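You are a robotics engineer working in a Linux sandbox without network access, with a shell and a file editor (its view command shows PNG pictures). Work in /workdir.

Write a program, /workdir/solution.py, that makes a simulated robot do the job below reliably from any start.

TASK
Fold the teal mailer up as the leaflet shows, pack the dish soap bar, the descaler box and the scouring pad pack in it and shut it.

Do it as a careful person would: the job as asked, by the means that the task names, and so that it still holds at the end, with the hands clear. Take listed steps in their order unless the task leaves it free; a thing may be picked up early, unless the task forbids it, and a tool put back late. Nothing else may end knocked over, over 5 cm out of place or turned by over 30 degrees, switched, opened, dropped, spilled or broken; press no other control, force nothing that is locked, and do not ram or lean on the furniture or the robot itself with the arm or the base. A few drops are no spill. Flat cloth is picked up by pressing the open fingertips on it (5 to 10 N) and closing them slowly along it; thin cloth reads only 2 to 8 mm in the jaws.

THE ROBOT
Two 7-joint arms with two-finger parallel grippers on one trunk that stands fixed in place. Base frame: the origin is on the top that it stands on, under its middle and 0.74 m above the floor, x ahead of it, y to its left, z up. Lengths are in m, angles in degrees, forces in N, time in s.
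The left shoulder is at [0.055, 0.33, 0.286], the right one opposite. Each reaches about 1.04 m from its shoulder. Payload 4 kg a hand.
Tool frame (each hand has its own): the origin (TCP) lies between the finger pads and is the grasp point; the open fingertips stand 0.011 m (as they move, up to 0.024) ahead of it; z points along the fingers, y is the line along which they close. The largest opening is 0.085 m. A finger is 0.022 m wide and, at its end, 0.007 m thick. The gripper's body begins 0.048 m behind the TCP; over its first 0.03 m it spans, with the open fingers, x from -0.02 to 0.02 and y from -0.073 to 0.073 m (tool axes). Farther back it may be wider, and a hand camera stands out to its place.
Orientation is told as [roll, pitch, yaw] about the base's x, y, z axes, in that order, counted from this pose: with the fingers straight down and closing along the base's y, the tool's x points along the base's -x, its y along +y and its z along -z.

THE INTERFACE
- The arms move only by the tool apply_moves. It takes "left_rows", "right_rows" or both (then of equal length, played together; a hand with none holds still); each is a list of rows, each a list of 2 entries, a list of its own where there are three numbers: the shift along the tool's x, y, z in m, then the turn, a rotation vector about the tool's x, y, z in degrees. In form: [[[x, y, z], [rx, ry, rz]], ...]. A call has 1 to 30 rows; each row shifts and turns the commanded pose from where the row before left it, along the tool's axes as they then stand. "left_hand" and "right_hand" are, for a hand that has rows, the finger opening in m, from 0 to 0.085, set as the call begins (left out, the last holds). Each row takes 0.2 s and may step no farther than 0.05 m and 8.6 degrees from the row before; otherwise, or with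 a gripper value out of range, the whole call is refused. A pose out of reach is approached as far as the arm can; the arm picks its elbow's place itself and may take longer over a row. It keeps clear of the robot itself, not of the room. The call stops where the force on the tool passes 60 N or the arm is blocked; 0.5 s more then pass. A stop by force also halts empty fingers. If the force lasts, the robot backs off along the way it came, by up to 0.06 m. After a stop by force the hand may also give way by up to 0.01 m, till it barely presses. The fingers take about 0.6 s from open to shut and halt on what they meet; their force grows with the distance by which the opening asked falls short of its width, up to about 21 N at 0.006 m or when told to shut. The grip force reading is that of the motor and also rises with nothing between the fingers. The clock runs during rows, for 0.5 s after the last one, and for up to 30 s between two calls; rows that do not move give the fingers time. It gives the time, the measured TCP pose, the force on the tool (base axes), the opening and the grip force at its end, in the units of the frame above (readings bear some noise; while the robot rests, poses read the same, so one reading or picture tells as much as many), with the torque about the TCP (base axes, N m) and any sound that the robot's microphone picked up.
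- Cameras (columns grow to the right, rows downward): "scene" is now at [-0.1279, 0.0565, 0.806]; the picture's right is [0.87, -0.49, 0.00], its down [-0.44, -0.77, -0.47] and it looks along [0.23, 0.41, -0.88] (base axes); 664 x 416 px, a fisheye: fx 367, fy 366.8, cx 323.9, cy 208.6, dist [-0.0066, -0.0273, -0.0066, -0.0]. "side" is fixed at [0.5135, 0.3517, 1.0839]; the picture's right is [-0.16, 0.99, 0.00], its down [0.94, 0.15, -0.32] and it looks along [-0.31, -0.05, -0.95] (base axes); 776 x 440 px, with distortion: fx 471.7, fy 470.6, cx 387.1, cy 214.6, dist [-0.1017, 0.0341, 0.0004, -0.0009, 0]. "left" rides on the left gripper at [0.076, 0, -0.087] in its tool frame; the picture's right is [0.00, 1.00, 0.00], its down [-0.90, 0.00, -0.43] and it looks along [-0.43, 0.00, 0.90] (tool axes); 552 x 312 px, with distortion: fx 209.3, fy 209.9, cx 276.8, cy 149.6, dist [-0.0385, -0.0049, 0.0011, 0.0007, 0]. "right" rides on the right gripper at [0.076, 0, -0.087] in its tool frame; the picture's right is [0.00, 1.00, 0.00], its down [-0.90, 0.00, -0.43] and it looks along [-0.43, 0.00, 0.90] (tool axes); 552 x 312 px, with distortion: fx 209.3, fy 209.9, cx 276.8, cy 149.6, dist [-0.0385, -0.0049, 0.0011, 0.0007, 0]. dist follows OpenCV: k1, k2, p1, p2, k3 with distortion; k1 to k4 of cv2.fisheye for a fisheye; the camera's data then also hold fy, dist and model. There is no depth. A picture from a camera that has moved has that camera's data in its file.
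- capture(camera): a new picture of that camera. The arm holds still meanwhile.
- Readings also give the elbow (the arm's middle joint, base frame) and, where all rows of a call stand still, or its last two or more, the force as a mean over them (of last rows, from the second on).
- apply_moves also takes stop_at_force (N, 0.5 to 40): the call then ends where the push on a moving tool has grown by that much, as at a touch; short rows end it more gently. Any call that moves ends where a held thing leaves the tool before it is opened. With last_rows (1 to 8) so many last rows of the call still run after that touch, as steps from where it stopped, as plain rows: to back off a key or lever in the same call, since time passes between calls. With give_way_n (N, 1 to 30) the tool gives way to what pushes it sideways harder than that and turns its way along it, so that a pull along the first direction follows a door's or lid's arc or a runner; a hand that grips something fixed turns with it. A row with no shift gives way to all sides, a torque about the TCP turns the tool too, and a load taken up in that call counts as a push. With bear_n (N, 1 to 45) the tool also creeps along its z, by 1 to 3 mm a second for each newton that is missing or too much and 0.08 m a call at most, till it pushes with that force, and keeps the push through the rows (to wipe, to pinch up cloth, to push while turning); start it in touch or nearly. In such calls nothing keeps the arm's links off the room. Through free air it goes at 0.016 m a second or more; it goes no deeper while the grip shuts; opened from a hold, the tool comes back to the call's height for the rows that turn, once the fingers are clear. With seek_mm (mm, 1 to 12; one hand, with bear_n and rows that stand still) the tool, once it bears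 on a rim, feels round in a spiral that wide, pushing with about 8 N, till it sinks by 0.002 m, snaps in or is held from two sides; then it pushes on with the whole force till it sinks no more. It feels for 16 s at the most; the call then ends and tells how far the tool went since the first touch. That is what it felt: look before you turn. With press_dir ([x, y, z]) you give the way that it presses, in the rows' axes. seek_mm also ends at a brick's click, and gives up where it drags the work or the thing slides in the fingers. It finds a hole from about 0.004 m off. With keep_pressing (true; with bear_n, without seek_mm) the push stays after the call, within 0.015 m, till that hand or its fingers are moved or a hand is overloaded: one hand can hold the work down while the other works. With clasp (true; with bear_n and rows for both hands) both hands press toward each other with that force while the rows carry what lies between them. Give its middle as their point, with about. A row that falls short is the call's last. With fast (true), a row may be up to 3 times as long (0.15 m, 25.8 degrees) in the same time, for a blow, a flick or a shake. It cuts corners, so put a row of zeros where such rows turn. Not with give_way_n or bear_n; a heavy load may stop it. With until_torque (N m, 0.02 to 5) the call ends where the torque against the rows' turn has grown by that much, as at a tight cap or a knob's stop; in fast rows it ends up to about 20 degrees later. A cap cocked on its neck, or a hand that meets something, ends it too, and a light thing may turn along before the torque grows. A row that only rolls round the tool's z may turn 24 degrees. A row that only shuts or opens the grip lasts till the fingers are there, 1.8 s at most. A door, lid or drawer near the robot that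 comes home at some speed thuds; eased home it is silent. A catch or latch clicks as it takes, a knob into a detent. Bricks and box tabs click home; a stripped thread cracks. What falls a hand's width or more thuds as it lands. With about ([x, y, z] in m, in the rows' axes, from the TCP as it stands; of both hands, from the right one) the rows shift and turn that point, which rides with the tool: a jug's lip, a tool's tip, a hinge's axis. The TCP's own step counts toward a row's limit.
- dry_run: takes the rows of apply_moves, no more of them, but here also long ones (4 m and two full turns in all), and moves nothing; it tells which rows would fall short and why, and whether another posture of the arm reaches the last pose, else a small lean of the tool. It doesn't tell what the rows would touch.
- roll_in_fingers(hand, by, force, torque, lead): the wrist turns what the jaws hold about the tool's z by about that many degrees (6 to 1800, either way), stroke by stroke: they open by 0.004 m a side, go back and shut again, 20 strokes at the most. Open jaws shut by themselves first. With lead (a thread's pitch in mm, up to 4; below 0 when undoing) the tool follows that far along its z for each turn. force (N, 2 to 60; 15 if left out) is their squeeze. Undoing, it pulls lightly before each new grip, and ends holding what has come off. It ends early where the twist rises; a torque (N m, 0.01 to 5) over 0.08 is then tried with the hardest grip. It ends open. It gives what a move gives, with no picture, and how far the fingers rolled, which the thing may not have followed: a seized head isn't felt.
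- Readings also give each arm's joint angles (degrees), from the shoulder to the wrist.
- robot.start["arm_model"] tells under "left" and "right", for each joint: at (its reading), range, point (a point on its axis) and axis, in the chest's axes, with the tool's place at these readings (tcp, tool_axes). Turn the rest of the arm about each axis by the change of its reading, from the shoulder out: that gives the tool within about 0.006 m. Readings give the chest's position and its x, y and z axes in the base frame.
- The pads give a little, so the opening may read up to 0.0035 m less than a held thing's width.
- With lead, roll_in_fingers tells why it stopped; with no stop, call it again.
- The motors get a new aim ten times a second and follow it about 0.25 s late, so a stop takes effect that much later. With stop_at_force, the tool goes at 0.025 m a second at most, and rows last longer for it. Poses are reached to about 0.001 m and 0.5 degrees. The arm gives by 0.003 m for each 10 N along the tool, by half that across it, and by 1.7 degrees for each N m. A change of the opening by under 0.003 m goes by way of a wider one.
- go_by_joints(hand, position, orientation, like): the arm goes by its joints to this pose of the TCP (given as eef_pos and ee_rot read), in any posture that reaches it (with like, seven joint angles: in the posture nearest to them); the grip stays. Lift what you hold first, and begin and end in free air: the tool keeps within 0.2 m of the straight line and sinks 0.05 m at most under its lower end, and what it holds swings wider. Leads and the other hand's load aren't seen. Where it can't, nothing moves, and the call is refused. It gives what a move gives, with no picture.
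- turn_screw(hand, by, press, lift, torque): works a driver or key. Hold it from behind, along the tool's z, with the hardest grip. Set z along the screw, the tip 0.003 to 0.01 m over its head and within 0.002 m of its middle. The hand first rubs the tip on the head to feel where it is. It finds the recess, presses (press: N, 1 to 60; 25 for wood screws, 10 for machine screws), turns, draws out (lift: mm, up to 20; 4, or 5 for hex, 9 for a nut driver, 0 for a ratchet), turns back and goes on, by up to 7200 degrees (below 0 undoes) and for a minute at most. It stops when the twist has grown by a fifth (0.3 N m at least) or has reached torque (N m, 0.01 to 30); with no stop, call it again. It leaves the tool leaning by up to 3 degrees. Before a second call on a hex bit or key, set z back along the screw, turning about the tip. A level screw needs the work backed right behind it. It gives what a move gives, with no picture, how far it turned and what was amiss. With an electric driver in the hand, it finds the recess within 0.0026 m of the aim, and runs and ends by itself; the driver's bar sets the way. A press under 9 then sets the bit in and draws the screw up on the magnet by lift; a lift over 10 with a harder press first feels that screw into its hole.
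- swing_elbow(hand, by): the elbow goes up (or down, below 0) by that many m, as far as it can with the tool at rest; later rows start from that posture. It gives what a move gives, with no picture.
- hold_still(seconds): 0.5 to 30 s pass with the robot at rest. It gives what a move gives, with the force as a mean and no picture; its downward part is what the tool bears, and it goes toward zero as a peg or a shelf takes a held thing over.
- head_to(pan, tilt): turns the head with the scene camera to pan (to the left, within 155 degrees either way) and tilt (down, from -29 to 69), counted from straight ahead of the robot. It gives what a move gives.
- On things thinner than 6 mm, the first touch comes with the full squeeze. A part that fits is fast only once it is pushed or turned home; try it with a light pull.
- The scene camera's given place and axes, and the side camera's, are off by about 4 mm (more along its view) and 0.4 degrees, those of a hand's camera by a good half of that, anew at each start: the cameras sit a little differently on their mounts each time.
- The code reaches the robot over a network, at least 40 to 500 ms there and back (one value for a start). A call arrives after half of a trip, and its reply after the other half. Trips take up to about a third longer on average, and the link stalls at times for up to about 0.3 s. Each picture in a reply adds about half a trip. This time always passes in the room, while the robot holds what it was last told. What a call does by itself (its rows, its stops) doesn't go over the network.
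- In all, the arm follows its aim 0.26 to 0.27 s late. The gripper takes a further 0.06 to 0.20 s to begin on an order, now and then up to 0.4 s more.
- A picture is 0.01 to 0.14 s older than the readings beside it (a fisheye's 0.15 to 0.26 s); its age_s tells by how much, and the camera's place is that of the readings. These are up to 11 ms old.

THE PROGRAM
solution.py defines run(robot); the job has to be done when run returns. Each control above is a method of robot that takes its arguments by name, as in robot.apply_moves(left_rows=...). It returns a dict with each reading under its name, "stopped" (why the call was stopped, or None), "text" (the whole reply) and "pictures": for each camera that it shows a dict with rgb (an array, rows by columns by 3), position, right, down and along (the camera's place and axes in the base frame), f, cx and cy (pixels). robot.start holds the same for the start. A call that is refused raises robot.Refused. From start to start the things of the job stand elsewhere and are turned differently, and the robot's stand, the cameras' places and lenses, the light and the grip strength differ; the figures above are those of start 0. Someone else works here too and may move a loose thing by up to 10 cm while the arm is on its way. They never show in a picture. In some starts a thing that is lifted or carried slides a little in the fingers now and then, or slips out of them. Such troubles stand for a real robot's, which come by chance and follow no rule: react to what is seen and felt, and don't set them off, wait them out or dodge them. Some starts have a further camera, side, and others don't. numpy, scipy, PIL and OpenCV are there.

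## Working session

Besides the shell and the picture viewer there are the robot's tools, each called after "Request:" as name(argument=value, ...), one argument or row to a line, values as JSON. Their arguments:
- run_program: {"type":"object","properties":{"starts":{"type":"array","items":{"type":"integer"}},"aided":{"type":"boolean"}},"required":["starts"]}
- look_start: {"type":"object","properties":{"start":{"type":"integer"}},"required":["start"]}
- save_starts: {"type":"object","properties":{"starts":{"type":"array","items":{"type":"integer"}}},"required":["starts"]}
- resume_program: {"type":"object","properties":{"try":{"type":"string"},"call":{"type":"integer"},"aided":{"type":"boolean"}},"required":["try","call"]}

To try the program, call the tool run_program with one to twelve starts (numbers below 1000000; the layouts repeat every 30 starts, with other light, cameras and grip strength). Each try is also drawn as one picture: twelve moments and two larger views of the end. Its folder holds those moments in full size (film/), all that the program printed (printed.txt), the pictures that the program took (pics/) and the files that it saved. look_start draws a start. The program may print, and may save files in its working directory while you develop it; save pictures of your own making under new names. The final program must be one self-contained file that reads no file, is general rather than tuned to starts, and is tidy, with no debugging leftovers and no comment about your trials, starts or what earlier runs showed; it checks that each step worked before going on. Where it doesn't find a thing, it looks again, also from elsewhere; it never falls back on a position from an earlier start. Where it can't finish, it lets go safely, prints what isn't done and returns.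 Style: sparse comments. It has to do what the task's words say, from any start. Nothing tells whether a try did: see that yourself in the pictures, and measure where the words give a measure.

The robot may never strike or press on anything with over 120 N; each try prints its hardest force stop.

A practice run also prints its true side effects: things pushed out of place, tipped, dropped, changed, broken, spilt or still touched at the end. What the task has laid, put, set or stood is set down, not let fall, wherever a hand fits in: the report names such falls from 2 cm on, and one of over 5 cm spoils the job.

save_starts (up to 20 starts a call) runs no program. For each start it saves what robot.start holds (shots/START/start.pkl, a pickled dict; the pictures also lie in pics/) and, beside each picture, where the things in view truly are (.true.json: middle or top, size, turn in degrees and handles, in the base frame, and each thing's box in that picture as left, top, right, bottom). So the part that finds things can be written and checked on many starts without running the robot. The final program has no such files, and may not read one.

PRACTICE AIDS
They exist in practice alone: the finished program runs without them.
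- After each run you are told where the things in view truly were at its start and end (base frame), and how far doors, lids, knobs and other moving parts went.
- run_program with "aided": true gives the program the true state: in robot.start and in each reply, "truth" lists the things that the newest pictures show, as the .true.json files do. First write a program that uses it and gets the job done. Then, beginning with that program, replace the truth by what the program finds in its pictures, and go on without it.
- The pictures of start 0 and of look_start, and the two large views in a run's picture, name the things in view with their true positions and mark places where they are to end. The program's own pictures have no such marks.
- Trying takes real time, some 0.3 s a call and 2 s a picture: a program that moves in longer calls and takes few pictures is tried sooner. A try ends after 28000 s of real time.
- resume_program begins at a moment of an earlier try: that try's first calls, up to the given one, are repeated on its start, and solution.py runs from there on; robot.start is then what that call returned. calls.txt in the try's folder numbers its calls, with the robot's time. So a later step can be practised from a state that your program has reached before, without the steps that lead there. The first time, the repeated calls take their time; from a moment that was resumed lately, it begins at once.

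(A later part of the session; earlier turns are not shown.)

```bash
cd /workdir && cat src/a_core.py
```

```text
"""Folds the teal mailer, packs the three goods into it and shuts it."""
from collections import namedtuple

import cv2
import numpy as np
from scipy.ndimage import uniform_filter1d
from scipy.optimize import least_squares
from scipy.spatial import cKDTree
from scipy.spatial.transform import Rotation

HANDS = ("left", "right")
UP = np.array([0.0, 0.0, 1.0])
DOWNWARD = np.diag([-1.0, 1.0, -1.0])
TIP = 0.024


class Trouble(Exception):
    """A step could not be done."""


class NoRoom(Trouble):
    pass


def sin(a):
    return np.sin(np.radians(a))


def cos(a):
    return np.cos(np.radians(a))


def wrap(a):
    return (a + 180) % 360 - 180


def heading(v):
    return np.degrees(np.arctan2(v[..., 1], v[..., 0]))


def norm(v):
    return np.linalg.norm(v, axis=-1)


def unit(v):
    v = np.asarray(v, float)
    return v / np.maximum(norm(v), 1e-12)[..., None]


def vec(*parts):
    return np.stack(np.broadcast_arrays(*parts), -1).astype(float)


def rot(vector):
    vector = np.asarray(vector, float)
    return Rotation.from_rotvec(vector.reshape(-1, 3), degrees=True).as_matrix().reshape(*vector.shape, 3)


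def frame(origin, axes=np.eye(3)):
    origin = np.asarray(origin, float)
    T = np.zeros(np.broadcast_shapes(origin.shape[:-1], axes.shape[:-2]) + (4, 4))
    T[..., :3, :3], T[..., :3, 3], T[..., 3, 3] = axes, origin, 1
    return T


def lying(place):
    place = np.asarray(place, float)
    return frame(place * [1, 1, 0], rot(place * [0, 0, 1]))


def apply(T, points):
    return np.asarray(points) @ np.swapaxes(T[..., :3, :3], -1, -2) + T[..., None, :3, 3]


def turn_between(a, b):
    return Rotation.from_matrix(a[:3, :3].T @ b[:3, :3]).as_rotvec(degrees=True)


def between(a, b, step, angle=6):
    shift, turn = (b - a)[:3, 3], turn_between(a, b)
    n = int(np.ceil(max(norm(shift) / step, norm(turn) / angle, 1)))
    t = np.arange(1, n + 1)[:, None] / n
    return frame(a[:3, 3] + shift * t, a[:3, :3] @ rot(turn * t))


def hand_at(point, lean=(0, 0), camera=0, by=(0, 0, TIP)):
    """The pose with the tool's point `by` on a point (mm), the wrist leaning so and the camera on that side."""
    lean = np.asarray(lean, float)
    R = rot(vec(-lean[..., 1], lean[..., 0], 0)) @ rot(vec(0, 0, np.add(camera, 180))) @ DOWNWARD
    return frame(np.asarray(point) / 1000 - R @ by, R)


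def poke(point, normal, lean, camera):
    """The pose in which the shut fingertips touch a face with this outward normal."""
    pose = hand_at(point, lean, camera)
    return frame(normal * (np.abs(normal @ pose[:3, :2]) @ [0.011, 0.0065])) @ pose


def other(hand):
    return HANDS[hand == "left"]


# ---------------------------------------------------------------- the mailer
# Flat blank in mm: u to the right, v towards the lid. name: parent, hinge point, hinge axis, outline.

def blank():
    def band(u, v0, v1):
        return [(-u, v0), (u, v0), (u, v1), (-u, v1)]

    panels = {
        "base": (None, (0, 0), (1, 0), band(93.4, -52.5, 52.5)),
        "front": ("base", (0, -52.5), (-1, 0), band(90, -125, -52.5)),
        "back": ("base", (0, 52.5), (1, 0), band(90, 52.5, 125)),
        "lid": ("back", (0, 125), (1, 0), band(82, 125, 227)),
        "tuck": ("lid", (0, 227), (1, 0), band(80, 227, 292)),
    }
    ear = [(90, 56), (136.6, 56), (136.6, 107), (113, 121.5), (90, 121.5)]
    halves = {
        "front ear": ("front", 90, [(u, -v) for u, v in ear[::-1]]),
        "back ear": ("back", 90, ear),
        "wing": ("lid", 82, [(82, 128), (120, 143), (144, 172), (144, 198), (120, 218), (82, 225)]),
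        "side": ("base", 93.4, [(93.4, -53.5), (166.3, -53.5), (166.3, 53.5), (93.4, 53.5)]),
        "top": ("side", 166.3, [(166.3, -53.5), (173.1, -53.5), (173.1, 53.5), (166.3, 53.5)]),
        "inner": ("top", 173.1, [(173.1, -49), (243, -46.5), (243, 46.5), (173.1, 49)]),
    }
    for s in (1, -1):
        for name, (parent, hinge, outline) in halves.items():
            panels[name, s] = ((parent, s) if parent in halves else parent, (s * hinge, 0), (0, -s),
                               [(s * u, v) for u, v in outline[::s]])
    return panels


def scatter(outline, step=18):
    corners = np.array(outline, np.float32)
    rim = [a + (b - a) * t for a, b in zip(corners, np.roll(corners, -1, 0))
           for t in np.arange(0, 1, 1 / np.ceil(norm(b - a) / step))]
    (u0, v0), (u1, v1) = corners.min(0), corners.max(0)
    inside = [(u, v) for u in np.arange(u0, u1, step) for v in np.arange(v0, v1, step)
              if cv2.pointPolygonTest(corners, (float(u), float(v)), True) > step / 3]
    return np.array(rim + inside)


def rim(corners):
    points = np.vstack(np.linspace(corners, np.roll(corners, -1, 0), 24 // len(corners), False, axis=1))
    return points[np.arange(24).clip(0, len(points) - 1)]


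PANELS = blank()
SPOTS = {name: scatter(panel[3]) for name, panel in PANELS.items()}
HINGES, AXES = (np.array([(*panel[i], 0) for panel in PANELS.values()]) for i in (1, 2))
RIMS = np.array([vec(*rim(panel[3]).T, 0) for panel in PANELS.values()]) / 1000


class Mailer:
    """Where the mailer lies, how far each crease is bent, and the angle and slack to expect of it."""

    def __init__(self, place, folds=None, expected=None):
        self.place = np.array(place, float)
        self.folds, self.expected = dict.fromkeys(PANELS, 0.0) | (folds or {}), expected or {}
        self.frame = lying(self.place)
        self.axes = self.frame[:3, :3]

    def bent(self, folds, slack=5):
        return Mailer(self.place, self.folds | folds, self.expected | {name: (folds[name], slack) for name in folds})

    def moved(self, place):
        return Mailer(place, self.folds, self.expected)

    def at(self, u, v, z):
        return self.frame[:3, 3] + self.axes @ [u, v, z] / 1000

    def local(self, point):
        return (point - self.frame[:3, 3]) @ self.axes * 1000

    def frames(self):
        frames = {None: self.frame @ frame(0.0015 * UP)}
        bends = frame(HINGES / 1000, rot(AXES * [[self.folds[name]] for name in PANELS])) @ frame(-HINGES / 1000)
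        for name, bend in zip(PANELS, bends):
            frames[name] = frames[PANELS[name][0]] @ bend
        return frames

    def faces(self, eye):
        frames = np.array([*self.frames().values()][1:])
        facing = np.sign(((eye - frames[:, :3, 3]) * frames[:, :3, 2]).sum(-1))
        return apply(frames, RIMS + 0.0015 * facing[:, None, None] * UP)

    def cloud(self, names=PANELS, above=0.008):
        frames = self.frames()
        points = np.vstack([apply(frames[n], vec(*SPOTS[n].T, 0) / 1000) for n in names])
        return points[points[:, 2] > above]

    def distance(self, place):
        return norm((self.place - place)[..., :2]) + 0.002 * np.abs(wrap(self.place[2] - place[..., 2]))


GOODS = {"dish soap bar": (0.085, 0.046, 0.017), "descaler box": (0.095, 0.045, 0.016), "scouring pad pack": (0.09, 0.048, 0.016)}
SQUARE = [(-0.5, -0.5), (0.5, -0.5), (0.5, 0.5), (-0.5, 0.5)]
BLOCK = np.array([rim([(*a, 1) for a in SQUARE])]
                 + [rim([(*a, 0), (*b, 0), (*b, 1), (*a, 1)]) for a, b in zip(SQUARE, np.roll(SQUARE, 1, 0))])


class Thing:
    """A block that lies on the table."""

    def __init__(self, place, size):
        self.place, self.size, self.frame = np.array(place, float), np.array(size, float), lying(place)

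    def moved(self, place):
        return Thing(place, self.size)

    def faces(self, eye):
        return apply(self.frame, BLOCK * self.size)

    def cloud(self):
        spots = vec(*np.meshgrid(np.linspace(-0.5, 0.5, 9), np.linspace(-0.5, 0.5, 5), [0.1, 1])).reshape(-1, 3)
        return apply(self.frame, spots * self.size)


# ---------------------------------------------------------------- the arms, as chains of spheres

SHOULDER = {"left": np.array([0.06, 0.33, 0.286]), "right": np.array([0.06, -0.33, 0.286])}
UPPER_ARM, FOREARM, WRIST = 0.421, 0.314, 0.31
SENSE = {"left": np.ones(7), "right": np.array([-1, 1, -1, 1, -1, 1, -1])}
STOPS = np.array([165, 120, 165, 141, 165, 112, 165])
HAND = np.array([[0, 0, 0.014, 0.011], [0, 0, -0.008, 0.014], [0, 0.015, -0.035, 0.02], [0, -0.015, -0.035, 0.02],
                 [0, 0.045, -0.07, 0.026], [0, -0.045, -0.07, 0.026], [0, 0, -0.085, 0.04], [0.078, 0, -0.1, 0.034],
                 [0.05, 0, -0.18, 0.04]] + [[0, 0, -z, 0.047] for z in (0.12, 0.17, 0.22, 0.27, WRIST)])
RADII = np.r_[HAND[:, 3], [0.05] * 9]
COLUMNS = {"left": (0.06, 0.33, 0, 0.27, 0.048), "right": (0.06, -0.33, 0, 0.27, 0.048),
           "foot": (0, 0, 0, 0.08, 0.05), "mast": (-0.02, 0, 0, 0.75, 0.04), "head": (0, 0, 0.82, 0.82, 0.13)}


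def clearance(centres, spheres):
    """For each pose, the gap between the arm's spheres and other spheres."""
    square = (centres ** 2).sum(-1)[..., None] - 2 * centres @ np.swapaxes(spheres[..., :3], -1, -2)
    square += (spheres[..., None, :, :3] ** 2).sum(-1)
    gaps = (np.sqrt(np.maximum(square, 0)) - spheres[..., None, :, 3]).min(-1)
    return (gaps - RADII[:centres.shape[-2]]).min(-1)


def gaps_to_points(centres, points):
    return np.minimum(cKDTree(points).query(centres, distance_upper_bound=0.25)[0], 0.25) - RADII[:centres.shape[-2]]


def clearance_to_points(centres, points, first=0):
    return gaps_to_points(centres, points)[..., first:].min(-1)


def posture(hand, path):
    """Joint angles along a path, with the elbow up and the wrist flipped only where it would near its stops."""
    R = path[..., :3, :3]
    to_wrist = path[..., :3, 3] - WRIST * R[..., 2] - SHOULDER[hand]
    reach = np.clip(norm(to_wrist), 0.11, 0.734)
    pan = heading(to_wrist)
    bend = np.degrees(np.arccos((reach ** 2 - UPPER_ARM ** 2 - FOREARM ** 2) / (2 * UPPER_ARM * FOREARM)))
    dip = np.degrees(np.arccos(unit(to_wrist)[..., 2]) - np.arcsin(FOREARM * sin(bend) / reach))
    fore, across = vec(cos(pan) * sin(dip + bend), sin(pan) * sin(dip + bend), cos(dip + bend)), vec(-sin(pan), cos(pan), 0)
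    M = np.stack([np.cross(across, fore), across, fore], -2) @ R
    raw = heading(M[..., :, 2])
    twist = np.unwrap(raw, period=180)
    roll = np.unwrap(raw - twist - heading(M[..., 2, :]), period=360)
    nod = np.degrees(np.arccos(np.clip(M[..., 2, 2], -1, 1))) * cos(twist - raw)

    def centred(a):
        return a - 360 * np.round((a.max(-1) + a.min(-1)) / 720)[..., None]

    one, two = (vec(-pan, dip, 0, bend, centred(twist + flip), nod * cos(flip), centred(roll + flip)) for flip in (0, 180))
    strain = [(np.abs(q[..., 4::2]) - [20, 0]).max((-1, -2), keepdims=True, initial=150) + (q[..., -1:, 5:6] < 0) for q in (one, two)]
    return np.where(strain[0] <= strain[1], one, two)


def arm_centres(hand, pose, elbow):
    grip = apply(pose, HAND[:, :3])
    wrist = grip[..., -1, :]
    links = ([wrist + (elbow - wrist) * t for t in (0.2, 0.4, 0.6, 0.8, 1)]
             + [elbow + (SHOULDER[hand] - elbow) * t for t in (0.15, 0.3, 0.45, 0.6)])
    return np.concatenate([grip, np.stack(links, -2)], -2)


def forward(hand, joints):
    """The tool's pose and the elbow at these joint angles."""
    q = np.moveaxis(np.asarray(joints, float), -1, 0)
    upper = rot(vec(0, 0, -q[0])) @ rot(vec(0, q[1], 0))
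    fore = upper @ rot(vec(0, 0, q[2])) @ rot(vec(0, q[3], 0))
    tool = fore @ rot(vec(0, 0, q[4])) @ rot(vec(0, q[5], 0)) @ rot(vec(0, 0, q[6] + 180))
    elbow = SHOULDER[hand] + UPPER_ARM * upper[..., 2]
    return frame(elbow + FOREARM * fore[..., 2] + WRIST * tool[..., 2], tool), elbow


def arm_at(hand, joints):
    return arm_centres(hand, *forward(hand, joints))


def own_room(hand, centres):
    x, y, z = np.moveaxis(centres, -1, 0).astype(np.float32, order="C")
    gaps = [(z - RADII)[..., 4:].min(-1) + 0.01]
    for name, (a, b, low, high, radius) in COLUMNS.items():
        if name == other(hand):
            high, radius = high + 0.13, radius + 0.03
        gap = np.sqrt((x - a) ** 2 + (y - b) ** 2 + (z - z.clip(low, high)) ** 2) - RADII
        gaps.append(gap[..., :len(HAND) if name == hand else None].min(-1) - radius)
    return np.min(gaps, 0)


def arm_shape(hand, path):
    """Sphere centres of the arm along a path, and how much room (m) it has to its limits in each pose."""
    q = posture(hand, path)
    elbow = SHOULDER[hand] + UPPER_ARM * vec(cos(q[..., 0]) * sin(q[..., 1]), -sin(q[..., 0]) * sin(q[..., 1]), cos(q[..., 1]))
    centres = arm_centres(hand, path, elbow)
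    reach = norm(centres[..., len(HAND) - 1, :] - SHOULDER[hand])
    spare = ([185, 115, 165] - np.abs(q[..., 4:])).min(-1)
    return centres, np.min([reach - 0.25, 0.725 - reach, spare * 0.002, own_room(hand, centres)], 0)


def as_spheres(centres):
    return vec(*np.moveaxis(centres, -1, 0), RADII[:centres.shape[-2]])


class Arms:
    """Moves the two arms by absolute poses."""

    def __init__(self, robot):
        self.robot, self.reading, self.clicks, self.barred = robot, robot.start, 0, []
        self.aim = {hand: self.pose(hand) for hand in HANDS}
        self.asked = {hand: self.opening(hand) for hand in HANDS}

    def pose(self, hand):
        R = Rotation.from_euler("xyz", self.reading[hand + "_ee_rot"], degrees=True).as_matrix()
        return frame(self.reading[hand + "_eef_pos"], R @ DOWNWARD)

    def joints(self, hand):
        return SENSE[hand] * self.reading[hand + "_joint angles"]

    def spheres(self, hand):
        return as_spheres(arm_centres(hand, self.pose(hand), np.array(self.reading[hand + "_elbow"])))

    def force(self, hand):
        return np.array(self.reading.get(hand + "_mean force", self.reading[hand + "_wrist_force"]))

    def opening(self, hand):
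        return self.reading[hand + "_gripper_width"]

    def holds(self, hand):
        return self.opening(hand) > self.asked[hand] + 0.0015

    def shape(self, hand, path):
        """As arm_shape, with no room near a pose at which this arm has fallen short."""
        centres, room = arm_shape(hand, path)
        for pose in (pose for arm, pose in self.barred if arm == hand):
            room = np.minimum(room, norm(centres[..., :len(HAND), :] - apply(pose, HAND[:, :3])).max(-1) - 0.05)
        return centres, room

    def play(self, hand, path, grip=None, **options):
        """Plays one pose a row. Tells whether it ran to the end."""
        holding = self.holds(hand) and self.asked[hand] == 0 and grip is None
        if grip is not None:
            self.asked[hand] = options[hand + "_hand"] = float(grip)
        while len(path):
            part = np.array(path[:30])
            rows = [[((b - a)[:3, 3] @ a[:3, :3]).tolist(), turn_between(a, b).tolist()]
                    for a, b in zip([self.aim[hand], *part], part)]
            try:
                self.reading = self.robot.apply_moves(**{hand + "_rows": rows}, **options)
            except self.robot.Refused as refusal:
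                raise Trouble(str(refusal)) from None
            self.clicks += self.reading["text"].count("click")
            options.pop(hand + "_hand", None)
            stopped, pose = self.reading["stopped"], self.pose(hand)
            off = max(norm((pose - part[-1])[:3, 3]), 0.002 * norm(turn_between(pose, part[-1])))
            short = off > 0.012 and "out of reach" in self.reading["text"]
            adrift = off > 0.0045 and norm(self.force(hand)) < 3
            self.aim[hand] = pose if stopped or short or adrift or "bear_n" in options else part[-1]
            if not stopped:
                if short:
                    self.barred.append((hand, pose))
                    raise Trouble(f"the {hand} arm fell short of its aim")
                path = path[30:]
            elif "left the tool" in stopped and not holding:
                path = path[norm((part - pose)[:, :3, 3]).argmin() + 1:]
            elif "as much as was asked" in stopped:
                return False
            else:
                raise Trouble(stopped)
        return True

    def follow(self, hand, stations, step=0.012, angle=6, grip=None, **options):
        stations = [self.aim[hand]] + list(stations)
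        path = [pose for a, b in zip(stations, stations[1:]) for pose in between(a, b, step, angle)]
        return self.play(hand, path, grip, **options)

    def shift(self, hand, by, step=0.012, **options):
        return self.follow(hand, [frame(by) @ self.aim[hand]], step, **options)

    def back_off(self, hand, distance):
        self.shift(hand, -distance * self.aim[hand][:3, 2], 0.02)

    def wait(self, hand, rows=4, grip=None, **options):
        self.play(hand, [self.aim[hand]] * rows, grip, **options)

    def feel(self, hand, by, force=3, step=0.001):
        """Tells whether the hand touched something on this way."""
        return not self.shift(hand, by, step, stop_at_force=force)

    def swing(self, hand, joints, pose=None, splits=2):
        """Goes by the joints; a refused leg is halved, and at last followed in rows."""
        pose = forward(hand, joints)[0] if pose is None else pose
        angles = Rotation.from_matrix(pose[:3, :3] @ DOWNWARD).as_euler("xyz", degrees=True)
        try:
            self.reading = self.robot.go_by_joints(hand=hand, position=pose[:3, 3].tolist(),
                                                   orientation=angles.tolist(), like=(SENSE[hand] * joints).tolist())
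        except self.robot.Refused:
            if not splits:
                return self.follow(hand, [*forward(hand, np.linspace(self.joints(hand), joints, 6))[0][1:-1], pose], 0.03, 8)
            self.swing(hand, (self.joints(hand) + joints) / 2, None, splits - 1)
            return self.swing(hand, joints, pose, splits - 1)
        self.aim[hand] = self.pose(hand) if self.reading["stopped"] else pose
        if self.reading["stopped"]:
            raise Trouble(self.reading["stopped"])

    def gaps(self, hand, centres, points):
        return np.stack([clearance(centres, self.spheres(other(hand))), clearance_to_points(centres, points),
                         centres[..., 0, 2] - 0.03, own_room(hand, centres) + 0.015], -1)

    def way_out(self, hand, pose, points):
        """A pose in free air that a straight move joins to this one."""
        ways = unit([UP, -pose[:3, 2]] + [[cos(a), sin(a), z] for a in range(0, 360, 30) for z in (0.25, 1, 2.5)])
        lengths = np.arange(0, 0.2, 0.015)
        poses = frame(ways[:, None] * lengths[:, None]) @ pose
        centres, room = arm_shape(hand, poses)
        gaps = np.minimum(np.concatenate([self.gaps(hand, centres, points), gaps_to_points(centres, points), room[..., None] + 0.06], -1), 0.07)
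        squeeze = np.maximum.accumulate(np.maximum(np.minimum(gaps[:, :1], 0.02) - gaps, 0).max(-1), 1)
        return poses.reshape(-1, 4, 4)[np.argmax(gaps.min(-1) - 5 * squeeze - 0.05 * lengths)]

    def ease(self, hand):
        """Takes a downward push off."""
        for _ in range(4):
            push = self.force(hand)[2]
            if push < 4:
                break
            self.aim[hand] = self.pose(hand)
            self.shift(hand, UP * min(0.0004 * push + 0.002, 0.014), 0.007)
            self.aim[hand] = self.pose(hand)

    def leave(self, hand, points):
        self.ease(hand)
        self.follow(hand, [self.way_out(hand, self.aim[hand], points)], 0.03)

    def travel(self, hand, path, points):
        """Goes round the other arm, the mast and these points to free air before a path, in a posture that suits it."""
        self.leave(hand, points)
        if self.opening(hand) > 0.01:
            self.wait(hand, 1, 0)
        entry = self.way_out(hand, path[0], points)
        start, end = self.joints(hand), posture(hand, np.array([entry, *path]))[0]
        wanted = np.minimum(self.gaps(hand, arm_at(hand, [start, end]), points).min(0) - 0.005, [0.03, 0.06, 0.03, 0.03])

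        def lack(vias):
            stops = np.array([start, *vias, end])
            legs = arm_at(hand, np.linspace(stops[:-1], stops[1:], 20))
            tips = legs[..., 0, :]
            return max((wanted - self.gaps(hand, legs, points)).max(), (tips[[0, -1]].min(0) - tips)[..., 2].max() - 0.04,
                       norm(tips - np.linspace(tips[0], tips[-1], 20)).max() - 0.17)

        rng = np.random.default_rng(0)
        best = lack([]), []
        for count in (1, 2, 2, 3, 3):
            vias = np.linspace(start, end, count + 2)[1:-1]
            least = lack(vias)
            for _ in range(120):
                if best[0] <= 0:
                    break
                trial = np.clip(vias + rng.normal(0, rng.choice([4, 10, 20]), vias.shape), -STOPS, STOPS)
                least, vias = min((least, vias), (lack(trial), trial), key=lambda way: way[0])
                best = min(best, (least, vias), key=lambda way: way[0])
        if best[0] > 0.02:
            raise Trouble(f"no free way for the {hand} arm")
        for a, b in zip([start, *best[1]], [*best[1], end]):
            line = np.linspace(a, b, 21)[1:]
            need = np.cumsum(np.abs(b - a).max() / 20 / np.interp(self.gaps(hand, arm_at(hand, line), points)[:, 1], [0.04, 0.2], [18, 90]))
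            legs = int(np.ceil(need[-1]))
            for via in line[np.searchsorted(need, need[-1] * np.arange(1, legs) / legs)]:
                self.swing(hand, via)
            self.swing(hand, b, entry if b is end else None)
        self.follow(hand, [entry] * 2, 0.025)

    def approach(self, hand, pose, grip=None):
        way = (self.aim[hand] - pose)[:3, 3]
        self.follow(hand, [self.aim[hand]] * (2 if grip else 0) + [frame(way * t) @ pose for t in (0.2, 0.06, 0)], 0.025, grip=grip)
```

```bash
cd /workdir && cat src/a_sight.py; cat dev/data.py; cat /tmp/q.py
```

```text
# ---------------------------------------------------------------- seeing

HUES = {"mailer": (176, 16, 0.6), "scouring pad pack": (208, 15, 0.35), "descaler box": (138, 20, 0.35)}
PITCH = 0.004
GROUND = vec(*np.meshgrid(np.arange(-0.7, 1, PITCH), np.arange(-1, 1, PITCH)), 0)


def morph(mask, operation, size):
    return cv2.morphologyEx(mask.astype(np.uint8), operation, np.ones((size, size))) > 0


def hiding_spheres(arms, camera):
    """Spheres that hold every part of the robot which may get between a camera and the table."""
    spheres = [np.linspace((0, 0, 0.04, 0.05), (0.04, 0, 0.08, 0.03), 2), np.linspace((-0.02, 0, 0.08, 0.028), (-0.135, 0, 0.62, 0.022), 20)]
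    for hand in HANDS:
        arm, half = arms.spheres(hand), arms.opening(hand) / 2
        finger = np.vstack([np.linspace((0, half + 0.004, 0.014, 0.014), (0, half + 0.008, -0.014, 0.016), 3),
                            np.linspace((0, half + 0.018, -0.028, 0.021), (0, 0.045, -0.06, 0.028), 3)])
        spheres += [vec(*apply(arms.pose(hand), finger[:, :3] * [1, s, 1]).T, finger[:, 3]) for s in (1, -1)]
        spheres += [arm[[2, 3, 6]] if hand == camera else arm[2:] + [0, 0, 0, 0.01],
                    np.linspace(arm[-1], (*SHOULDER[hand], 0.055), 5), np.linspace((*SHOULDER[hand], 0.055), (*SHOULDER[hand][:2], 0.02, 0.05), 7)]
    return np.vstack(spheres)


class View:
    """A picture, with its camera and the pixels that the robot may hide."""

    def __init__(self, picture, mount, spheres):
        self.picture, self.shape = picture, picture["rgb"].shape[:2]
        self.given = frame(picture["position"], np.transpose([picture[axis] for axis in ("right", "down", "along")]))
        self.pose = self.given @ mount
        self.eye = self.pose[:3, 3]
        self.light = cv2.split(np.log(cv2.GaussianBlur(np.float32(picture["rgb"]), (0, 0), 0.7) + 4))
        towards = spheres[:, :3] - self.eye
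        across = unit(np.cross(towards, self.pose[:3, 0] + 0.01))
        turn = np.arange(0, 360, 30)[:, None, None]
        discs = spheres[:, :3] + spheres[:, 3:] * (across * cos(turn) + np.cross(unit(towards), across) * sin(turn))
        self.hidden = self.draw(discs.swapaxes(0, 1)[towards @ self.pose[:3, 2] > 0]) > 0

    def project(self, points):
        picture, inside = self.picture, (points - self.pose[:3, 3]) @ self.pose[:3, :3]
        k, way = picture["dist"], unit(inside[..., :2])
        angle = np.minimum(np.arctan2(norm(inside[..., :2]), inside[..., 2]), 1.35)[..., None]
        if picture["model"] == "fisheye":
            spot = way * angle * np.polyval([*k[::-1], 1], angle ** 2)
        else:
            square = np.minimum(np.tan(angle), 1.6) ** 2
            spot = way * np.tan(angle) * np.polyval([k[1], k[0], 1], square)
            spot += square * (2 * way * (way @ [k[3], k[2]])[..., None] + [k[3], k[2]])
        return spot * [picture["f"], picture["fy"]] + [picture["cx"], picture["cy"]]

    def draw(self, faces):
        return filled(self.project(faces), self.shape)

    def pixels_of(self, name, table, scale):
        """The pixels that have a thing's colour; scale is the size of a pixel there in mm."""
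        red, green, blue = self.light
        hue, vivid, warmth = heading(vec(red - green, blue - green)), np.hypot(red - green, blue - green), red - blue
        on_table = (self.draw(table.faces(self.eye)) > 0) & ~self.hidden
        wood = warmth > np.median(np.r_[warmth[on_table & (warmth > 0.15)], 0.5]) - 0.22
        if name in HUES:
            middle, spread, least = HUES[name]
            core = morph((np.abs(wrap(hue - middle)) < spread) & (vivid > least), cv2.MORPH_OPEN, 1 if name == "mailer" else 3)
            mask = morph(core, cv2.MORPH_DILATE, 5) & (np.abs(wrap(hue - middle)) < 2.5 * spread) & (vivid > least / 2)
        elif name == "table":
            return wood
        else:
            ground, reach = (wood & on_table | (red - green < -0.7)).astype(np.float32), (int(110 / scale) + 1,) * 2
            white = np.minimum(red, blue)
            contrast = white - cv2.blur(white * ground, reach) / (cv2.blur(ground, reach) + 1e-4)
            if name == "nut":
                return (contrast < -0.55) & ~wood & (red - green > -0.45)
            mask = (contrast > 0.4) & (red - green > -0.2) & (warmth < np.median(np.r_[warmth[wood], 0.5]) - 0.12)
        return morph(morph(mask, cv2.MORPH_CLOSE, int(4.5 / scale) * 2 + 1), cv2.MORPH_DILATE, GROW)


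def filled(polygons, shape):
    image = np.zeros(shape, np.uint8)
    for polygon in np.round(16 * polygons).astype(np.int32):
        cv2.fillPoly(image, [polygon], 255, shift=4)
    return image


GROW = 1


class Mask:
    """Where a view shows a thing's colour, and where it can tell. Covers are faces that may lie before the thing."""

    def __init__(self, view, name, near, table, covers=np.zeros((0, 24, 3))):
        self.view, self.scale = view, 1000 * norm(near - view.eye) / view.picture["f"]
        seen = view.pixels_of(name, table, self.scale)
        blind = view.hidden | (view.draw(covers) > 0) | (np.max(view.light, 0) < 2.6) & (name != "nut")
        self.known = np.uint8(255) * (~blind | seen & (name in HUES))
        self.seen = self.known * seen

    def cells(self, image, size):
        step = max(round(size / self.scale), 2)
        coarse = cv2.resize(image, None, fx=1 / step, fy=1 / step, interpolation=cv2.INTER_AREA)
        return cv2.GaussianBlur(np.float32(coarse) / 255, (3, 3), 0).ravel()

    def surplus(self, model, size):
        """By cells of this size (mm), how much more the model covers than the colour does."""
        drawn = self.view.draw(model.faces(self.view.eye)) & self.known
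        return self.cells(cv2.subtract(drawn, self.seen, dtype=cv2.CV_16S), size)

    def shares(self, faces):
        """How much of these faces has the colour, and how much has another."""
        drawn = self.view.draw(faces) > 0
        return np.array([self.seen[drawn].sum(), (self.known - self.seen)[drawn].sum()]) / (255 * max(drawn.sum(), 1))

    def from_above(self, height):
        votes = np.float32(self.seen) / 127.5 - np.float32(self.known) / 255
        return cv2.remap(votes, np.float32(self.view.project(GROUND + height * UP)), None, cv2.INTER_LINEAR)


def settle(surplus, x, slack, sizes):
    """Gauss-Newton, from coarse cells to fine ones, on numbers (mm, degrees) that stray from zero by about their slack."""
    for i, size in enumerate(sizes):
        step, left = 0.17 * size * (-1) ** i, surplus(x, size)
        slopes = np.array([surplus(x + step * way, size) - left for way in np.eye(len(x))]) / step
        weighted = slopes * WEIGHT * size / (1 + (left / 0.3) ** 2)
        change = np.linalg.solve(weighted @ slopes.T + np.diag(slack ** -2), weighted @ left + x / slack ** 2)
        x = x - change / max(np.abs(change).max() / size, 1)
    return WEIGHT * size * (surplus(x, size) ** 2).sum() + ((x / slack) ** 2).sum(), x


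WEIGHT = 1.6


def fit_mailer(mailer, masks):
    names = [name for name, (_, slack) in mailer.expected.items() if slack]
    angles, slack = np.reshape([mailer.expected[name] for name in names], (-1, 2)).T

    def varied(x):
        return Mailer(mailer.place + x[:3] / [1000, 1000, 2], mailer.folds | dict(zip(names, angles + x[3:])), mailer.expected)

    def surplus(x, size):
        model = varied(x)
        return np.concatenate([mask.surplus(model, size) for mask in masks])

    cost, x = settle(surplus, np.r_[0, 0, 0, [mailer.folds[name] for name in names] - angles], np.r_[30.0, 30, 30, slack], (40, 40, 24, 24, 14, 8, 8, 6, 6))
    return cost, varied(x)


def fit_thing(thing, masks, sizes=(20, 12, 8, 8, 5, 5), lever=1):
    def varied(x):
        return thing.moved(thing.place + x / [1000, 1000, lever])

    return varied(settle(lambda x, size: np.concatenate([mask.surplus(varied(x), size) for mask in masks]), np.zeros(3), np.full(3, 20.0), sizes)[1])


def locate(model, masks, height, turns, allowed=True):
    """Tries a model all over the table. Tells how much of it shows at the best place, and the model there."""
    votes, eye = np.clip(sum(mask.from_above(height) for mask in masks), -1, 1), masks[0].view.eye
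    found = []
    for turn in turns:
        faces = model.moved((*model.place[:2], turn)).faces(eye) - eye
        shadow = ((eye + faces * (height - eye[2]) / faces[..., 2:]) - model.place)[..., :2] / PITCH
        half = int(np.abs(shadow).max()) + 6
        inside = np.float32(filled(shadow + half, (2 * half + 1,) * 2) > 0)
        around = cv2.dilate(inside, np.ones((9, 9))) - cv2.dilate(inside, np.ones((3, 3)))
        score = cv2.filter2D(votes, -1, inside, borderType=0) - cv2.filter2D(votes.clip(0), -1, around, borderType=0)
        cell = np.unravel_index(np.where(allowed, score, -np.inf).argmax(), score.shape)
        found.append((score[cell] / inside.sum(), (*GROUND[cell][:2], turn)))
    share, place = max(found)
    return share, model.moved(place)
import sys,glob,pickle,cv2,numpy as np
def many(f):
    f=open(f,'rb')
    while f.peek(1):yield pickle.load(f)
def decode(p):
    p=dict(p);p['rgb']=cv2.imdecode(p['rgb'],1) if p['rgb'].ndim<3 else p['rgb'];return p
RUNS=sorted(glob.glob('/workdir/runs/06[126]_*/looks.pkl'))
def sheet(I,c,w):
    I=[cv2.resize(i,(w,int(w*I[0].shape[0]/I[0].shape[1])),interpolation=cv2.INTER_AREA) for i in I]
    while len(I)%c:I.append(0*I[0])
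    cv2.imwrite('/workdir/a.png',np.vstack([np.hstack(I[i:i+c]) for i in range(0,len(I),c)])[...,::-1])
import types
G={};exec(compile(''.join(open(f).read() for f in sorted(glob.glob('/workdir/src/*.py'))),'src','exec'),G);globals().update({k:v for k,v in G.items() if k[:2]!='__'})
np.set_printoptions(suppress=True,legacy='1.25',linewidth=170)
NAMES={'front wall':'front','back wall':'back','lid':'lid','tuck flap':'tuck'}
for s_,w_ in((1,'right'),(-1,'left')):
    for a_,b_ in(('front ear',)*2,('back ear',)*2,('lid wing','wing'),('outer wall','side'),('wall top','top'),('inner wall','inner')): NAMES[w_+' '+a_]=(b_,s_)
short=lambda n:n[:2] if isinstance(n,str) else ''.join(w[0] for w in n[0].split())+'+-'[n[1]<0]
def true(l):
    T=l['truth'];m=T['teal mailer'];return Mailer([*m['centre'][:2],m['yaw']],{n:T['teal mailer '+k]['now'] for k,n in NAMES.items() if 'teal mailer '+k in T})
def things(l):return {k:Thing([*t['centre'][:2],t.get('yaw',0)],t['size']) for k,t in l['truth'].items() if (k in GOODS or k=='union nut') and k not in l['packed']}
class Replay:
    class Refused(Exception):pass
    def __init__(s,l):s.l=l;s.start=l['reading']
    def capture(s,camera):return dict(s.start,pictures={camera:decode(s.l['pics'][camera])})
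def views(l):
    A=Arms(Replay(l));return {c:View(decode(p),np.eye(4),hiding_spheres(A,c)) for c,p in l['pics'].items()}
def paint(v,*things,hid=True):
    im=(255*(v.picture['rgb']/255.)**.6).astype(np.uint8);im=cv2.resize(im,None,fx=2,fy=2)
    if hid:cv2.drawContours(im,[2*c for c in cv2.findContours(v.hidden.astype(np.uint8),1,1)[0]],-1,(255,0,255),1)
    for t,c in zip(things,[(255,255,0),(255,0,0)]+[(0,255,0)]*9):cv2.polylines(im,list(np.round(16*(2*v.project(t.faces(v.eye))+.5)).astype(np.int32)),True,c,1,16,4)
    return im
def table_of(l):
    n=things(l)['union nut'].place[:2];d=unit([1,-1 if min(abs(n[0]-x) for x in(.31,.36,.41))>.002 else 0]);t=np.array([-d[1],d[0]])
    return Thing([*(n-d*.275-t*.225),heading(d)],(.7,1.2,0))
def err(m,t):return np.r_[(m.place-t.place)[:2]@t.frame[:2,:2]*1e3,wrap(m.place[2]-t.place[2])]
def tint(m,*models):
    im=paint(m.view,*models,hid=False);up=lambda x:cv2.resize(x,None,fx=2,fy=2,interpolation=0)>0
    im[up(m.seen)]=im[up(m.seen)]//2+np.uint8([0,110,0]);u=up(255-m.known);im[u]=im[u]//2+np.uint8([50,0,50]);return im
import sys,time;sys.path.insert(0,'/workdir/dev')
from data import *
t0=time.time();I=[]
for f in RUNS:
    l=[l for _,l in zip(range(2),many(f))][1];V=views(l);v=V['scene'];T=things(l);tt=table_of(l)
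    tab=Thing((.1,0,0),(.3,.5,0));m=Mask(v,'table',tab.frame[:3,3],tab);teal=Mask(v,'mailer',tab.frame[:3,3],tab);m.known&=~teal.seen;m.seen&=m.known
    s,tab=locate(Thing(tab.place,(.7,1.2,0)),[m],0,range(-60,61,5));tab=fit_thing(tab,[m],(40,40,20,20,10,10),8)
    s2,M=locate(Mailer((.25,-.2,0)),[teal],0.003,range(0,360,10));c,M=fit_mailer(M,[teal])
    o=[f[14:25],round(s,2),err(tab,tt).round(1),round(s2,2),err(M,true(l)).round(1)]
    p=(GROUND-tab.frame[:3,3])@tab.frame[:3,:3];ok=(np.abs(p[...,1])<.59)&(p[...,0]<.34)&(p[...,0]>-.25)
    for k,t in T.items():
        nm='nut' if k=='union nut' else k;ms=[Mask(w,nm,np.array([.25,.1,0]),tab) for w in V.values()]
        s,x=locate(Thing((.2,.2,0),t.size),ms,t.size[2],range(0,180,15) if nm!='nut' else [0],ok);x=fit_thing(x,ms);e=err(x,t);o+=[nm[:2],round(s,2),round(norm(e[:2]))]+[round(wrap(2*e[2])/2)]*(nm!='nut')
    print(*o)
print(time.time()-t0)
```

```bash
cd /workdir && cat src/b_plan.py
```

```text
# ---------------------------------------------------------------- where to work

ORIGIN = (0, 0, 0)
POSTS = np.array([[0, 0, 0], [0.06, 0.33, 0], [0.06, -0.33, 0]])
HANDLES = np.array([hand_at((u, -52.5, 38), (lean, 0), camera)
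                    for u, lean in ((-45, -28), (-45, 0), (45, 0), (45, 28)) for camera in (0, 180)])
GRIPS = [(hand, hold) for hand in HANDS for hold in HANDLES]
MOVES = [(axis, way) for axis in (1, 2, 3) for way in (1, -1)]
REGRIP = 25
Plan = namedtuple("Plan", "cost hand picks hold legs", defaults=[None] * 4)


def pointing(points, leans=(18, 36), step=45):
    leans = [(0, 0)] + [(lean * cos(a), lean * sin(a)) for lean in leans for a in range(0, 360, step)]
    choices = [(point, lean, camera) for point in points for lean in leans for camera in range(0, 360, 90)]
    return hand_at(*map(np.array, zip(*choices)))


def pressing(points, shapes):
    """Ways to hold the mailer down on one of these points, clear of it in all these shapes."""
    holds, swept = pointing(points), np.vstack([Mailer(ORIGIN, folds).cloud() for folds in shapes])
    return holds[clearance_to_points(apply(holds, HAND[:, :3]), swept) > 0.008]


def thinned(path, count=7):
    return path[np.union1d(np.linspace(0, len(path) - 1, count).round().astype(int), path[:, 2, 3].argmin())]


def cramped(room):
    return np.where(room > 0, 2500 * np.maximum(0.025 - room, 0), np.inf)


def spread(cost, toll):
    """Least cost of sliding the mailer to each place of a grid, for each hand and grip."""
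    while True:
        nearer = np.min([np.roll(cost, way, axis) for axis, way in MOVES], 0)
        better = np.minimum(cost, np.minimum(nearer, cost.min(0) + REGRIP) + toll)
        if (better == cost).all():
            return cost
        cost = better


def legs_to(cost, node):
    """The cheapest way to a node as (grip, cells) legs."""
    legs = [(node[0], [node[1:]])]
    while True:
        nearer = min((tuple((node + way * np.eye(4, dtype=int)[axis]) % cost.shape) for axis, way in MOVES),
                     key=cost.__getitem__)
        regripped = (cost[(slice(None), *node[1:])].argmin(), *node[1:])
        if min(cost[nearer], cost[regripped] + REGRIP) >= cost[node]:
            return [leg for leg in legs if len(leg[1]) > 1]
        node = nearer if cost[nearer] <= cost[regripped] + REGRIP else regripped
        if node[0] != legs[0][0]:
            legs.insert(0, (node[0], []))
        legs[0][1].insert(0, node[1:])


class Bench:
    """Keeps track of what lies where, and brings the mailer and the hands into place for a step."""

    def __init__(self, robot):
        self.robot, self.arms = robot, Arms(robot)
        self.mailer = self.table = self.holder = self.hold = self.worker = self.wanted = None
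        self.things, self.packed, self.cleared, self.failed, self.walls = {}, {}, set(), [], np.zeros((0, 3))

    def clutter(self, but=None):
        return np.vstack([self.walls] + [thing.cloud() for name, thing in self.things.items() if name != but])

    def obstacles(self, but=None):
        return np.vstack([self.clutter(but), self.mailer.cloud()])

    def on_table(self, points):
        return -(points[..., :2] @ self.table[:, :2].T + self.table[:, 2]).max(-1)

    def beyond(self, points):
        return points[..., :2] @ self.table[0, :2] + self.table[0, 2]

    def make_way(self, hand, spheres):
        """Takes an idle arm clear of these spheres."""
        arms, points = self.arms, self.obstacles()
        if clearance(arms.spheres(hand)[:, :3], spheres) > 0.075:
            return
        side = np.sign(SHOULDER[hand][1])
        spots = np.array([(x, side * y, z) for x in (250, 350, 450, 550) for y in range(50, 700, 100) for z in (250, 380)])
        poses = hand_at(spots, (0, 0), heading(spots / 1000 - SHOULDER[hand]))[:, None]
        centres, room = (x[:, 0] for x in arm_shape(hand, poses))
        gaps = np.min([clearance(centres, np.vstack([spheres, arms.spheres(other(hand))])),
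                       clearance_to_points(centres, points)], 0)
        merit = np.minimum(gaps, 0.15) - 0.1 * norm(poses[:, 0, :3, 3] - arms.pose(hand)[:3, 3])
        arms.travel(hand, poses[np.argmax(np.where(room > 0.02, merit, -9))], points)

    def stand_back(self, hand):
        """Points a hand's camera at the mailer, and gets the free arms out of the head's line of sight."""
        arms, points = self.arms, self.obstacles()
        poses = (self.mailer.frame @ pointing([(0, 30, 40)]) @ frame([0, 0, -0.25]))[:, None]
        sight = np.linspace([*self.mailer.at(0, 30, 60), 0.12], [0, 0, 0.8, 0], 12)
        if self.holder is None:
            self.make_way(other(hand), sight)
        centres, room = (x[:, 0] for x in arm_shape(hand, poses))
        room = np.min([room, clearance(centres, arms.spheres(other(hand))) - 0.02, clearance_to_points(centres, points) - 0.03], 0)
        cost = cramped(room) - 1000 * np.minimum(clearance(centres, sight), 0.04) + np.abs(posture(hand, poses)[:, 0] - arms.joints(hand)).max(-1) / 4
        arms.travel(hand, poses[cost.argmin()], points)

    def come(self, hand, path, but=None):
        if self.holder == hand:
            self.let_go()
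        if self.holder is None:
            self.make_way(other(hand), as_spheres(arm_shape(hand, thinned(path))[0]).reshape(-1, 4))
        self.worker = hand
        self.arms.travel(hand, path, self.obstacles(but))

    def confirm(self):
        expected = self.mailer
        self.see()
        if self.holder and norm((self.mailer.frame @ self.hold - self.arms.pose(self.holder))[:3, 3]) > 0.012:
            self.hold = np.linalg.inv(self.mailer.frame) @ self.arms.pose(self.holder)
        if self.mailer.distance(expected.place) > 0.03:
            raise Trouble("the mailer is not where it was")

    def reach(self, hand, path, grip=0):
        """Brings a hand to the start of a path in the mailer's frame."""
        self.come(hand, self.mailer.frame @ path)
        self.confirm()
        self.arms.approach(hand, self.mailer.frame @ path[0], grip)

    def trace(self, hand, path, *pace, **options):
        return self.arms.follow(hand, self.mailer.frame @ path, *pace, **options)

    def release(self, hand):
        arms = self.arms
        if arms.holds(hand):
            if arms.opening(hand) > 0.03:
                arms.feel(hand, -arms.aim[hand][2, 3] * UP, 3, 0.004)
            arms.ease(hand)
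            arms.wait(hand, 3, np.clip(arms.opening(hand) + 0.015, 0.04, 0.085))
            arms.back_off(hand, 0.062)
        arms.leave(hand, self.obstacles())

    def let_go(self):
        hand, self.holder, self.hold = self.holder, None, None
        if hand:
            self.release(hand)

    def grip_card(self, hand):
        self.arms.wait(hand, 4, 0)
        if not 0.0015 < self.arms.opening(hand) < 0.006:
            raise Trouble("the fingers did not get hold of the card")

    def reseat(self, hand):
        self.arms.wait(hand, 2, 0.008)
        self.grip_card(hand)

    def pinch(self, hand, path, aside=(0, 0, 0)):
        """Takes hold of card from its edge; aside is where that edge may be off the grip's plane."""
        above = frame(aside) @ path[0] @ frame([[0, 0, -0.058], [0, 0, -0.015]])
        self.reach(hand, np.vstack([above, path]), 0.075)
        self.trace(hand, [above[1], path[0]])
        self.grip_card(hand)

    def take_handle(self, hand, hold, places):
        if self.holder != hand or not np.allclose(self.hold, hold):
            self.let_go()
            self.pinch(hand, np.linalg.inv(self.mailer.frame) @ lying(places) @ hold, (0, -0.011, 0))
            self.holder, self.hold = hand, hold
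            self.mailer = self.mailer.bent({"front": 90})

    def hold_down(self, hand, hold):
        self.let_go()
        self.reach(hand, frame([0.008 * UP]) @ hold)
        self.holder, self.hold = hand, hold
        self.arms.wait(hand, 10, bear_n=30, keep_pressing=True, press_dir=(-hold[2, :3]).tolist())
        if self.arms.force(hand)[2] < 15:
            raise Trouble("the hand does not bear on the mailer")

    def carry(self, hand, hold, places):
        places = vec(*places.T[:2], np.unwrap(places[:, 2], period=360))
        places = np.vstack([places[:1]] * 2 + [places] + [places[-1:]] * 2).repeat(3, 0)
        places = np.vstack([places[0], uniform_filter1d(places, 9, axis=0)[5:-4]])
        if self.holder != hand:
            self.let_go()
        some = places[np.linspace(0, len(places) - 1, 12).astype(int)]
        swept = np.vstack([self.mailer.moved(place).cloud()[::3] for place in some])
        self.make_way(other(hand), np.vstack([as_spheres(arm_shape(hand, lying(some) @ hold)[0]).reshape(-1, 4), vec(*swept.T, 0)]))
        self.take_handle(hand, hold, places)
        self.arms.follow(hand, lying(places) @ hold, 0.02, 8)
        self.mailer = self.mailer.moved(places[-1])
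        self.reseat(hand)

    def drag(self, place):
        """Slides the flat blank under a fingertip. It follows only in part."""
        arms, way = self.arms, (place - self.mailer.place) * [1, 1, 0]
        way = unit(way) * min(1.4 * norm(way), 0.11)
        holds = frame(-0.02 * unit(way) @ self.mailer.axes) @ pointing([(0, 20, 11)])
        paths = frame([0 * way, way]) @ self.mailer.frame @ holds[:, None]
        cost = np.array([cramped(arm_shape(hand, paths)[1].min(-1)) + 20 * holds[:, 2, 2] for hand in HANDS])
        h, i = np.unravel_index(cost.argmin(), cost.shape)
        self.let_go()
        self.reach(HANDS[h], holds[i][None])
        arms.wait(HANDS[h], 8, bear_n=15, press_dir=(-holds[i, 2, :3]).tolist())
        arms.shift(HANDS[h], way, 0.004, bear_n=15, press_dir=(-holds[i, 2, :3]).tolist())
        self.stand_back(HANDS[h])
        self.see()

    def room_at(self, places, shapes=({},)):
        """How far the mailer, in these shapes, would be from the robot's posts, the table's edge and each other thing."""
        own = np.vstack([self.mailer.bent(folds).moved(ORIGIN).cloud(above=-1) for folds in shapes])
        into = np.linalg.inv(lying(places))

        def gap(own, points):
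            return cKDTree(own * [1, 1, 0]).query(apply(into, points[points[:, 2] < 0.01]), distance_upper_bound=0.1)[0].min(-1, initial=0.1)

        return np.array([gap(own[own[:, 2] > 0.008], POSTS) - 0.065, self.footing(places, 70, (10, 45)), gap(own, self.walls) - 0.015]
                        + [gap(own[own[:, 2] < 0.06], thing.cloud()) - 0.012 for thing in self.things.values()])

    def footing(self, places, u, vs):
        return self.on_table(apply(lying(places), np.array([(s * u, v, 0) for s in (1, -1) for v in vs]) / 1000)).min(-1)

    def free_places(self):
        """A grid of places through the present one, and how much room the mailer has in each."""
        (x, y, yaw), pitch = self.mailer.place, 0.025 - 0.001 * len(self.failed)
        xs, ys = (at + pitch * np.arange(min((low - at) // pitch, -2), max((high - at) // pitch, 2) + 1)
                  for at, low, high in ((x, 0.1, 0.5), (y, -0.48, 0.15)))
        places = vec(*np.meshgrid(xs, ys, yaw + np.linspace(0, 360, 30 + len(self.failed), False), indexing="ij"))
        here = (np.abs(xs - x).argmin(), np.abs(ys - y).argmin(), 0)
        room = self.room_at(places)
        escape = 0.008 - 0.2 * self.mailer.distance(places)
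        room = np.min([np.maximum(gap, np.minimum(gap - gap[here] + escape, 0.005)) for gap in room], 0)
        room[[0, -1]] = room[:, [0, -1]] = -1
        return places, room, here

    def sliding_costs(self, flat):
        places, room, here = self.free_places()
        cost, toll = np.full((2, len(GRIPS)) + room.shape, np.inf, np.float32)
        for i, (hand, hold) in enumerate(GRIPS):
            held = self.holder == hand and np.allclose(self.hold, hold)
            if not held and abs(hold[0, 2]) > 0.1 and 30 < self.mailer.folds["side", np.sign(hold[0, 3])] < 78:
                continue
            cost[i][here] = 0 if held else REGRIP
            if flat:
                toll[i, ..., 0] = 1 + cramped(room[..., 0]) / 20
            else:
                poses = (lying(places[room > 0]) @ hold)[:, None]
                q = posture(hand, poses)
                spare = np.where((np.abs(q[..., 4]) < 120) & (q[..., 5] > 15), self.arms.shape(hand, poses)[1], -1)[:, 0]
                toll[i][room > 0] = 1 + cramped(np.minimum(spare, room[room > 0])) / 20
        return places, spread(cost, toll), here

    def arm_along(self, hand, path):
        """As arm_shape, but the fingertips may sink below the table's top only beyond its front edge."""
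        centres, room = self.arms.shape(hand, path)
        tips = path[..., :3, 3] + TIP * path[..., :3, 2]
        return centres, np.where(tips[..., 2] < -0.004, np.minimum(room, 2 * (self.beyond(tips) - 0.022)), room)

    def plan(self, stages, holds=None, shapes=({},), suits=None, hands=HANDS, flat=False):
        """Finds where a hand can follow one path of each stage while the other has one of the holds.

        The shapes are the folds that the mailer goes through.
        """
        places, cost, here = self.sliding_costs(flat)
        fits = np.isfinite(cost.min(0)) & (suits(places) if suits else self.footing(places, 82, [-20]) > 0)
        fits[fits] = self.room_at(places[fits], shapes)[0] > 0
        cells, best, clutter = np.argwhere(fits), Plan(np.inf), self.clutter()
        if not len(cells):
            return best
        frames, fares = lying(places[tuple(cells.T)]), cost[(slice(None), *cells.T)] + 10 * (cells != here).any(-1)
        dislike = sum(25 * (mailer.distance(places[tuple(cells.T)]) < 0.05) for mailer in self.failed[1:])
        if holds is HANDLES:
            fares = [fares[[grip[0] != hand for grip in GRIPS]] for hand in hands]
        else:
            fares = [fares.min(0, keepdims=True) * (cells != here).any(-1)] * len(hands)
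        fares = np.array(fares) + dislike
        rough = [np.min([np.max([self.arm_along(hand, frames[:, None] @ thinned(path, 5))[1].min(-1) for path in stage], 0)
                         for stage in stages], 0) for hand in hands]
        bounds = np.min(fares, 1) + cramped(np.array(rough))
        for h, c in zip(*np.unravel_index(np.argsort(bounds, None)[:1500], bounds.shape)):
            if bounds[h, c] >= best.cost - 3:
                break
            hand, cell = hands[h], tuple(cells[c])
            arms = [[self.arm_along(hand, frames[c] @ path) for path in stage] for stage in stages]
            picks = [np.argmax([min(spare.min(), 0.025) for _, spare in stage]) for stage in arms]
            centres, spare = map(np.concatenate, zip(*(stage[i] for stage, i in zip(arms, picks))))
            totals = fares[h][:, c] + cramped(min(spare.min(), clearance_to_points(centres, clutter).min() + 0.005))
            if holds is not None and totals.min() < best.cost:
                holding, spare = (x[:, 0] for x in arm_shape(other(hand), (frames[c] @ holds)[:, None]))
                spare = [spare, clearance(holding, as_spheres(centres[::2]).reshape(-1, 4)), clearance_to_points(holding, clutter),
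                         self.on_table(holding[:, 0]) + np.where(holds[:, 2, 3] > 0.04, 1, -0.01)]
                totals = totals + cramped(np.min(spare, 0)) + 20 * (1 + holds[:, 2, 2])
            if totals.min() < best.cost:
                i = totals.argmin()
                grip = HANDS.index(other(hand)) * len(HANDLES) + i if holds is HANDLES else cost[(slice(None), *cell)].argmin()
                legs = [(*GRIPS[g], places[tuple(np.transpose(leg))]) for g, leg in legs_to(cost, (grip, *cell))]
                best = Plan(totals[i], hand, picks, None if holds is None else holds[i], legs)
        return best

    def set_up(self, stages, holds=None, *terms, flat=False, **more):
        """Slides the mailer as planned. Tells the working hand, the number of its path in each stage, and the other's hold."""
        for _ in range(8):
            plan = self.plan(stages, holds, *terms, flat=flat, **more)
            if plan.cost == np.inf:
                raise NoRoom("no place where the hands can do the step")
            if not (flat and plan.legs):
                break
            self.drag(plan.legs[-1][2][-1])
        else:
            raise Trouble("the blank does not follow the finger")
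        for leg in plan.legs:
            self.carry(*leg)
        if holds is HANDLES:
            self.take_handle(other(plan.hand), plan.hold, [self.mailer.place])
        return plan.hand, plan.picks, plan.hold

    def haul_path(self, hand, starts, ends, but):
        """The lowest good way for a held thing from one of these poses to its partner, and that pair's number."""
        points, t = self.obstacles(but), np.linspace(0, 1, 25)[:, None]
        low = points[len(self.walls):]
        vias = vec(*np.meshgrid(np.arange(0.1, 0.75, 0.1), np.arange(-0.4, 0.65, 0.1)), 0).reshape(-1, 1, 3)
        ways = []
        for i, (a, b) in enumerate(zip(starts, ends)):
            line = (1 - t) ** 2 * a[:3, 3] + 2 * t * (1 - t) * vias + t ** 2 * b[:3, 3]
            below = np.where(norm(line[..., None, :2] - low[:, :2]) < 0.095, low[:, 2], 0).max(-1, initial=0)
            line[..., 2] = a[2, 3] + below + 0.015
            paths = frame(line, a[:3, :3] @ rot(turn_between(a, b) * t))
            centres, room = arm_shape(hand, paths)
            cost = (cramped(np.minimum(room, clearance_to_points(centres, points, 4)).min(-1)) + 300 * below.mean(-1)
                    + 30 * norm(np.diff(line, axis=1)).sum(-1) + 600 * np.maximum(0.06 - self.on_table(line), 0).mean(-1))
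            ways.append((cost.min() + 100 * (1 + a[2, 2]), i, np.array([a, *paths[cost.argmin()], b])))
        cost, i, path = min(ways, default=(np.inf, None, None))
        return (i, path) if cost < np.inf else (None, None)
```

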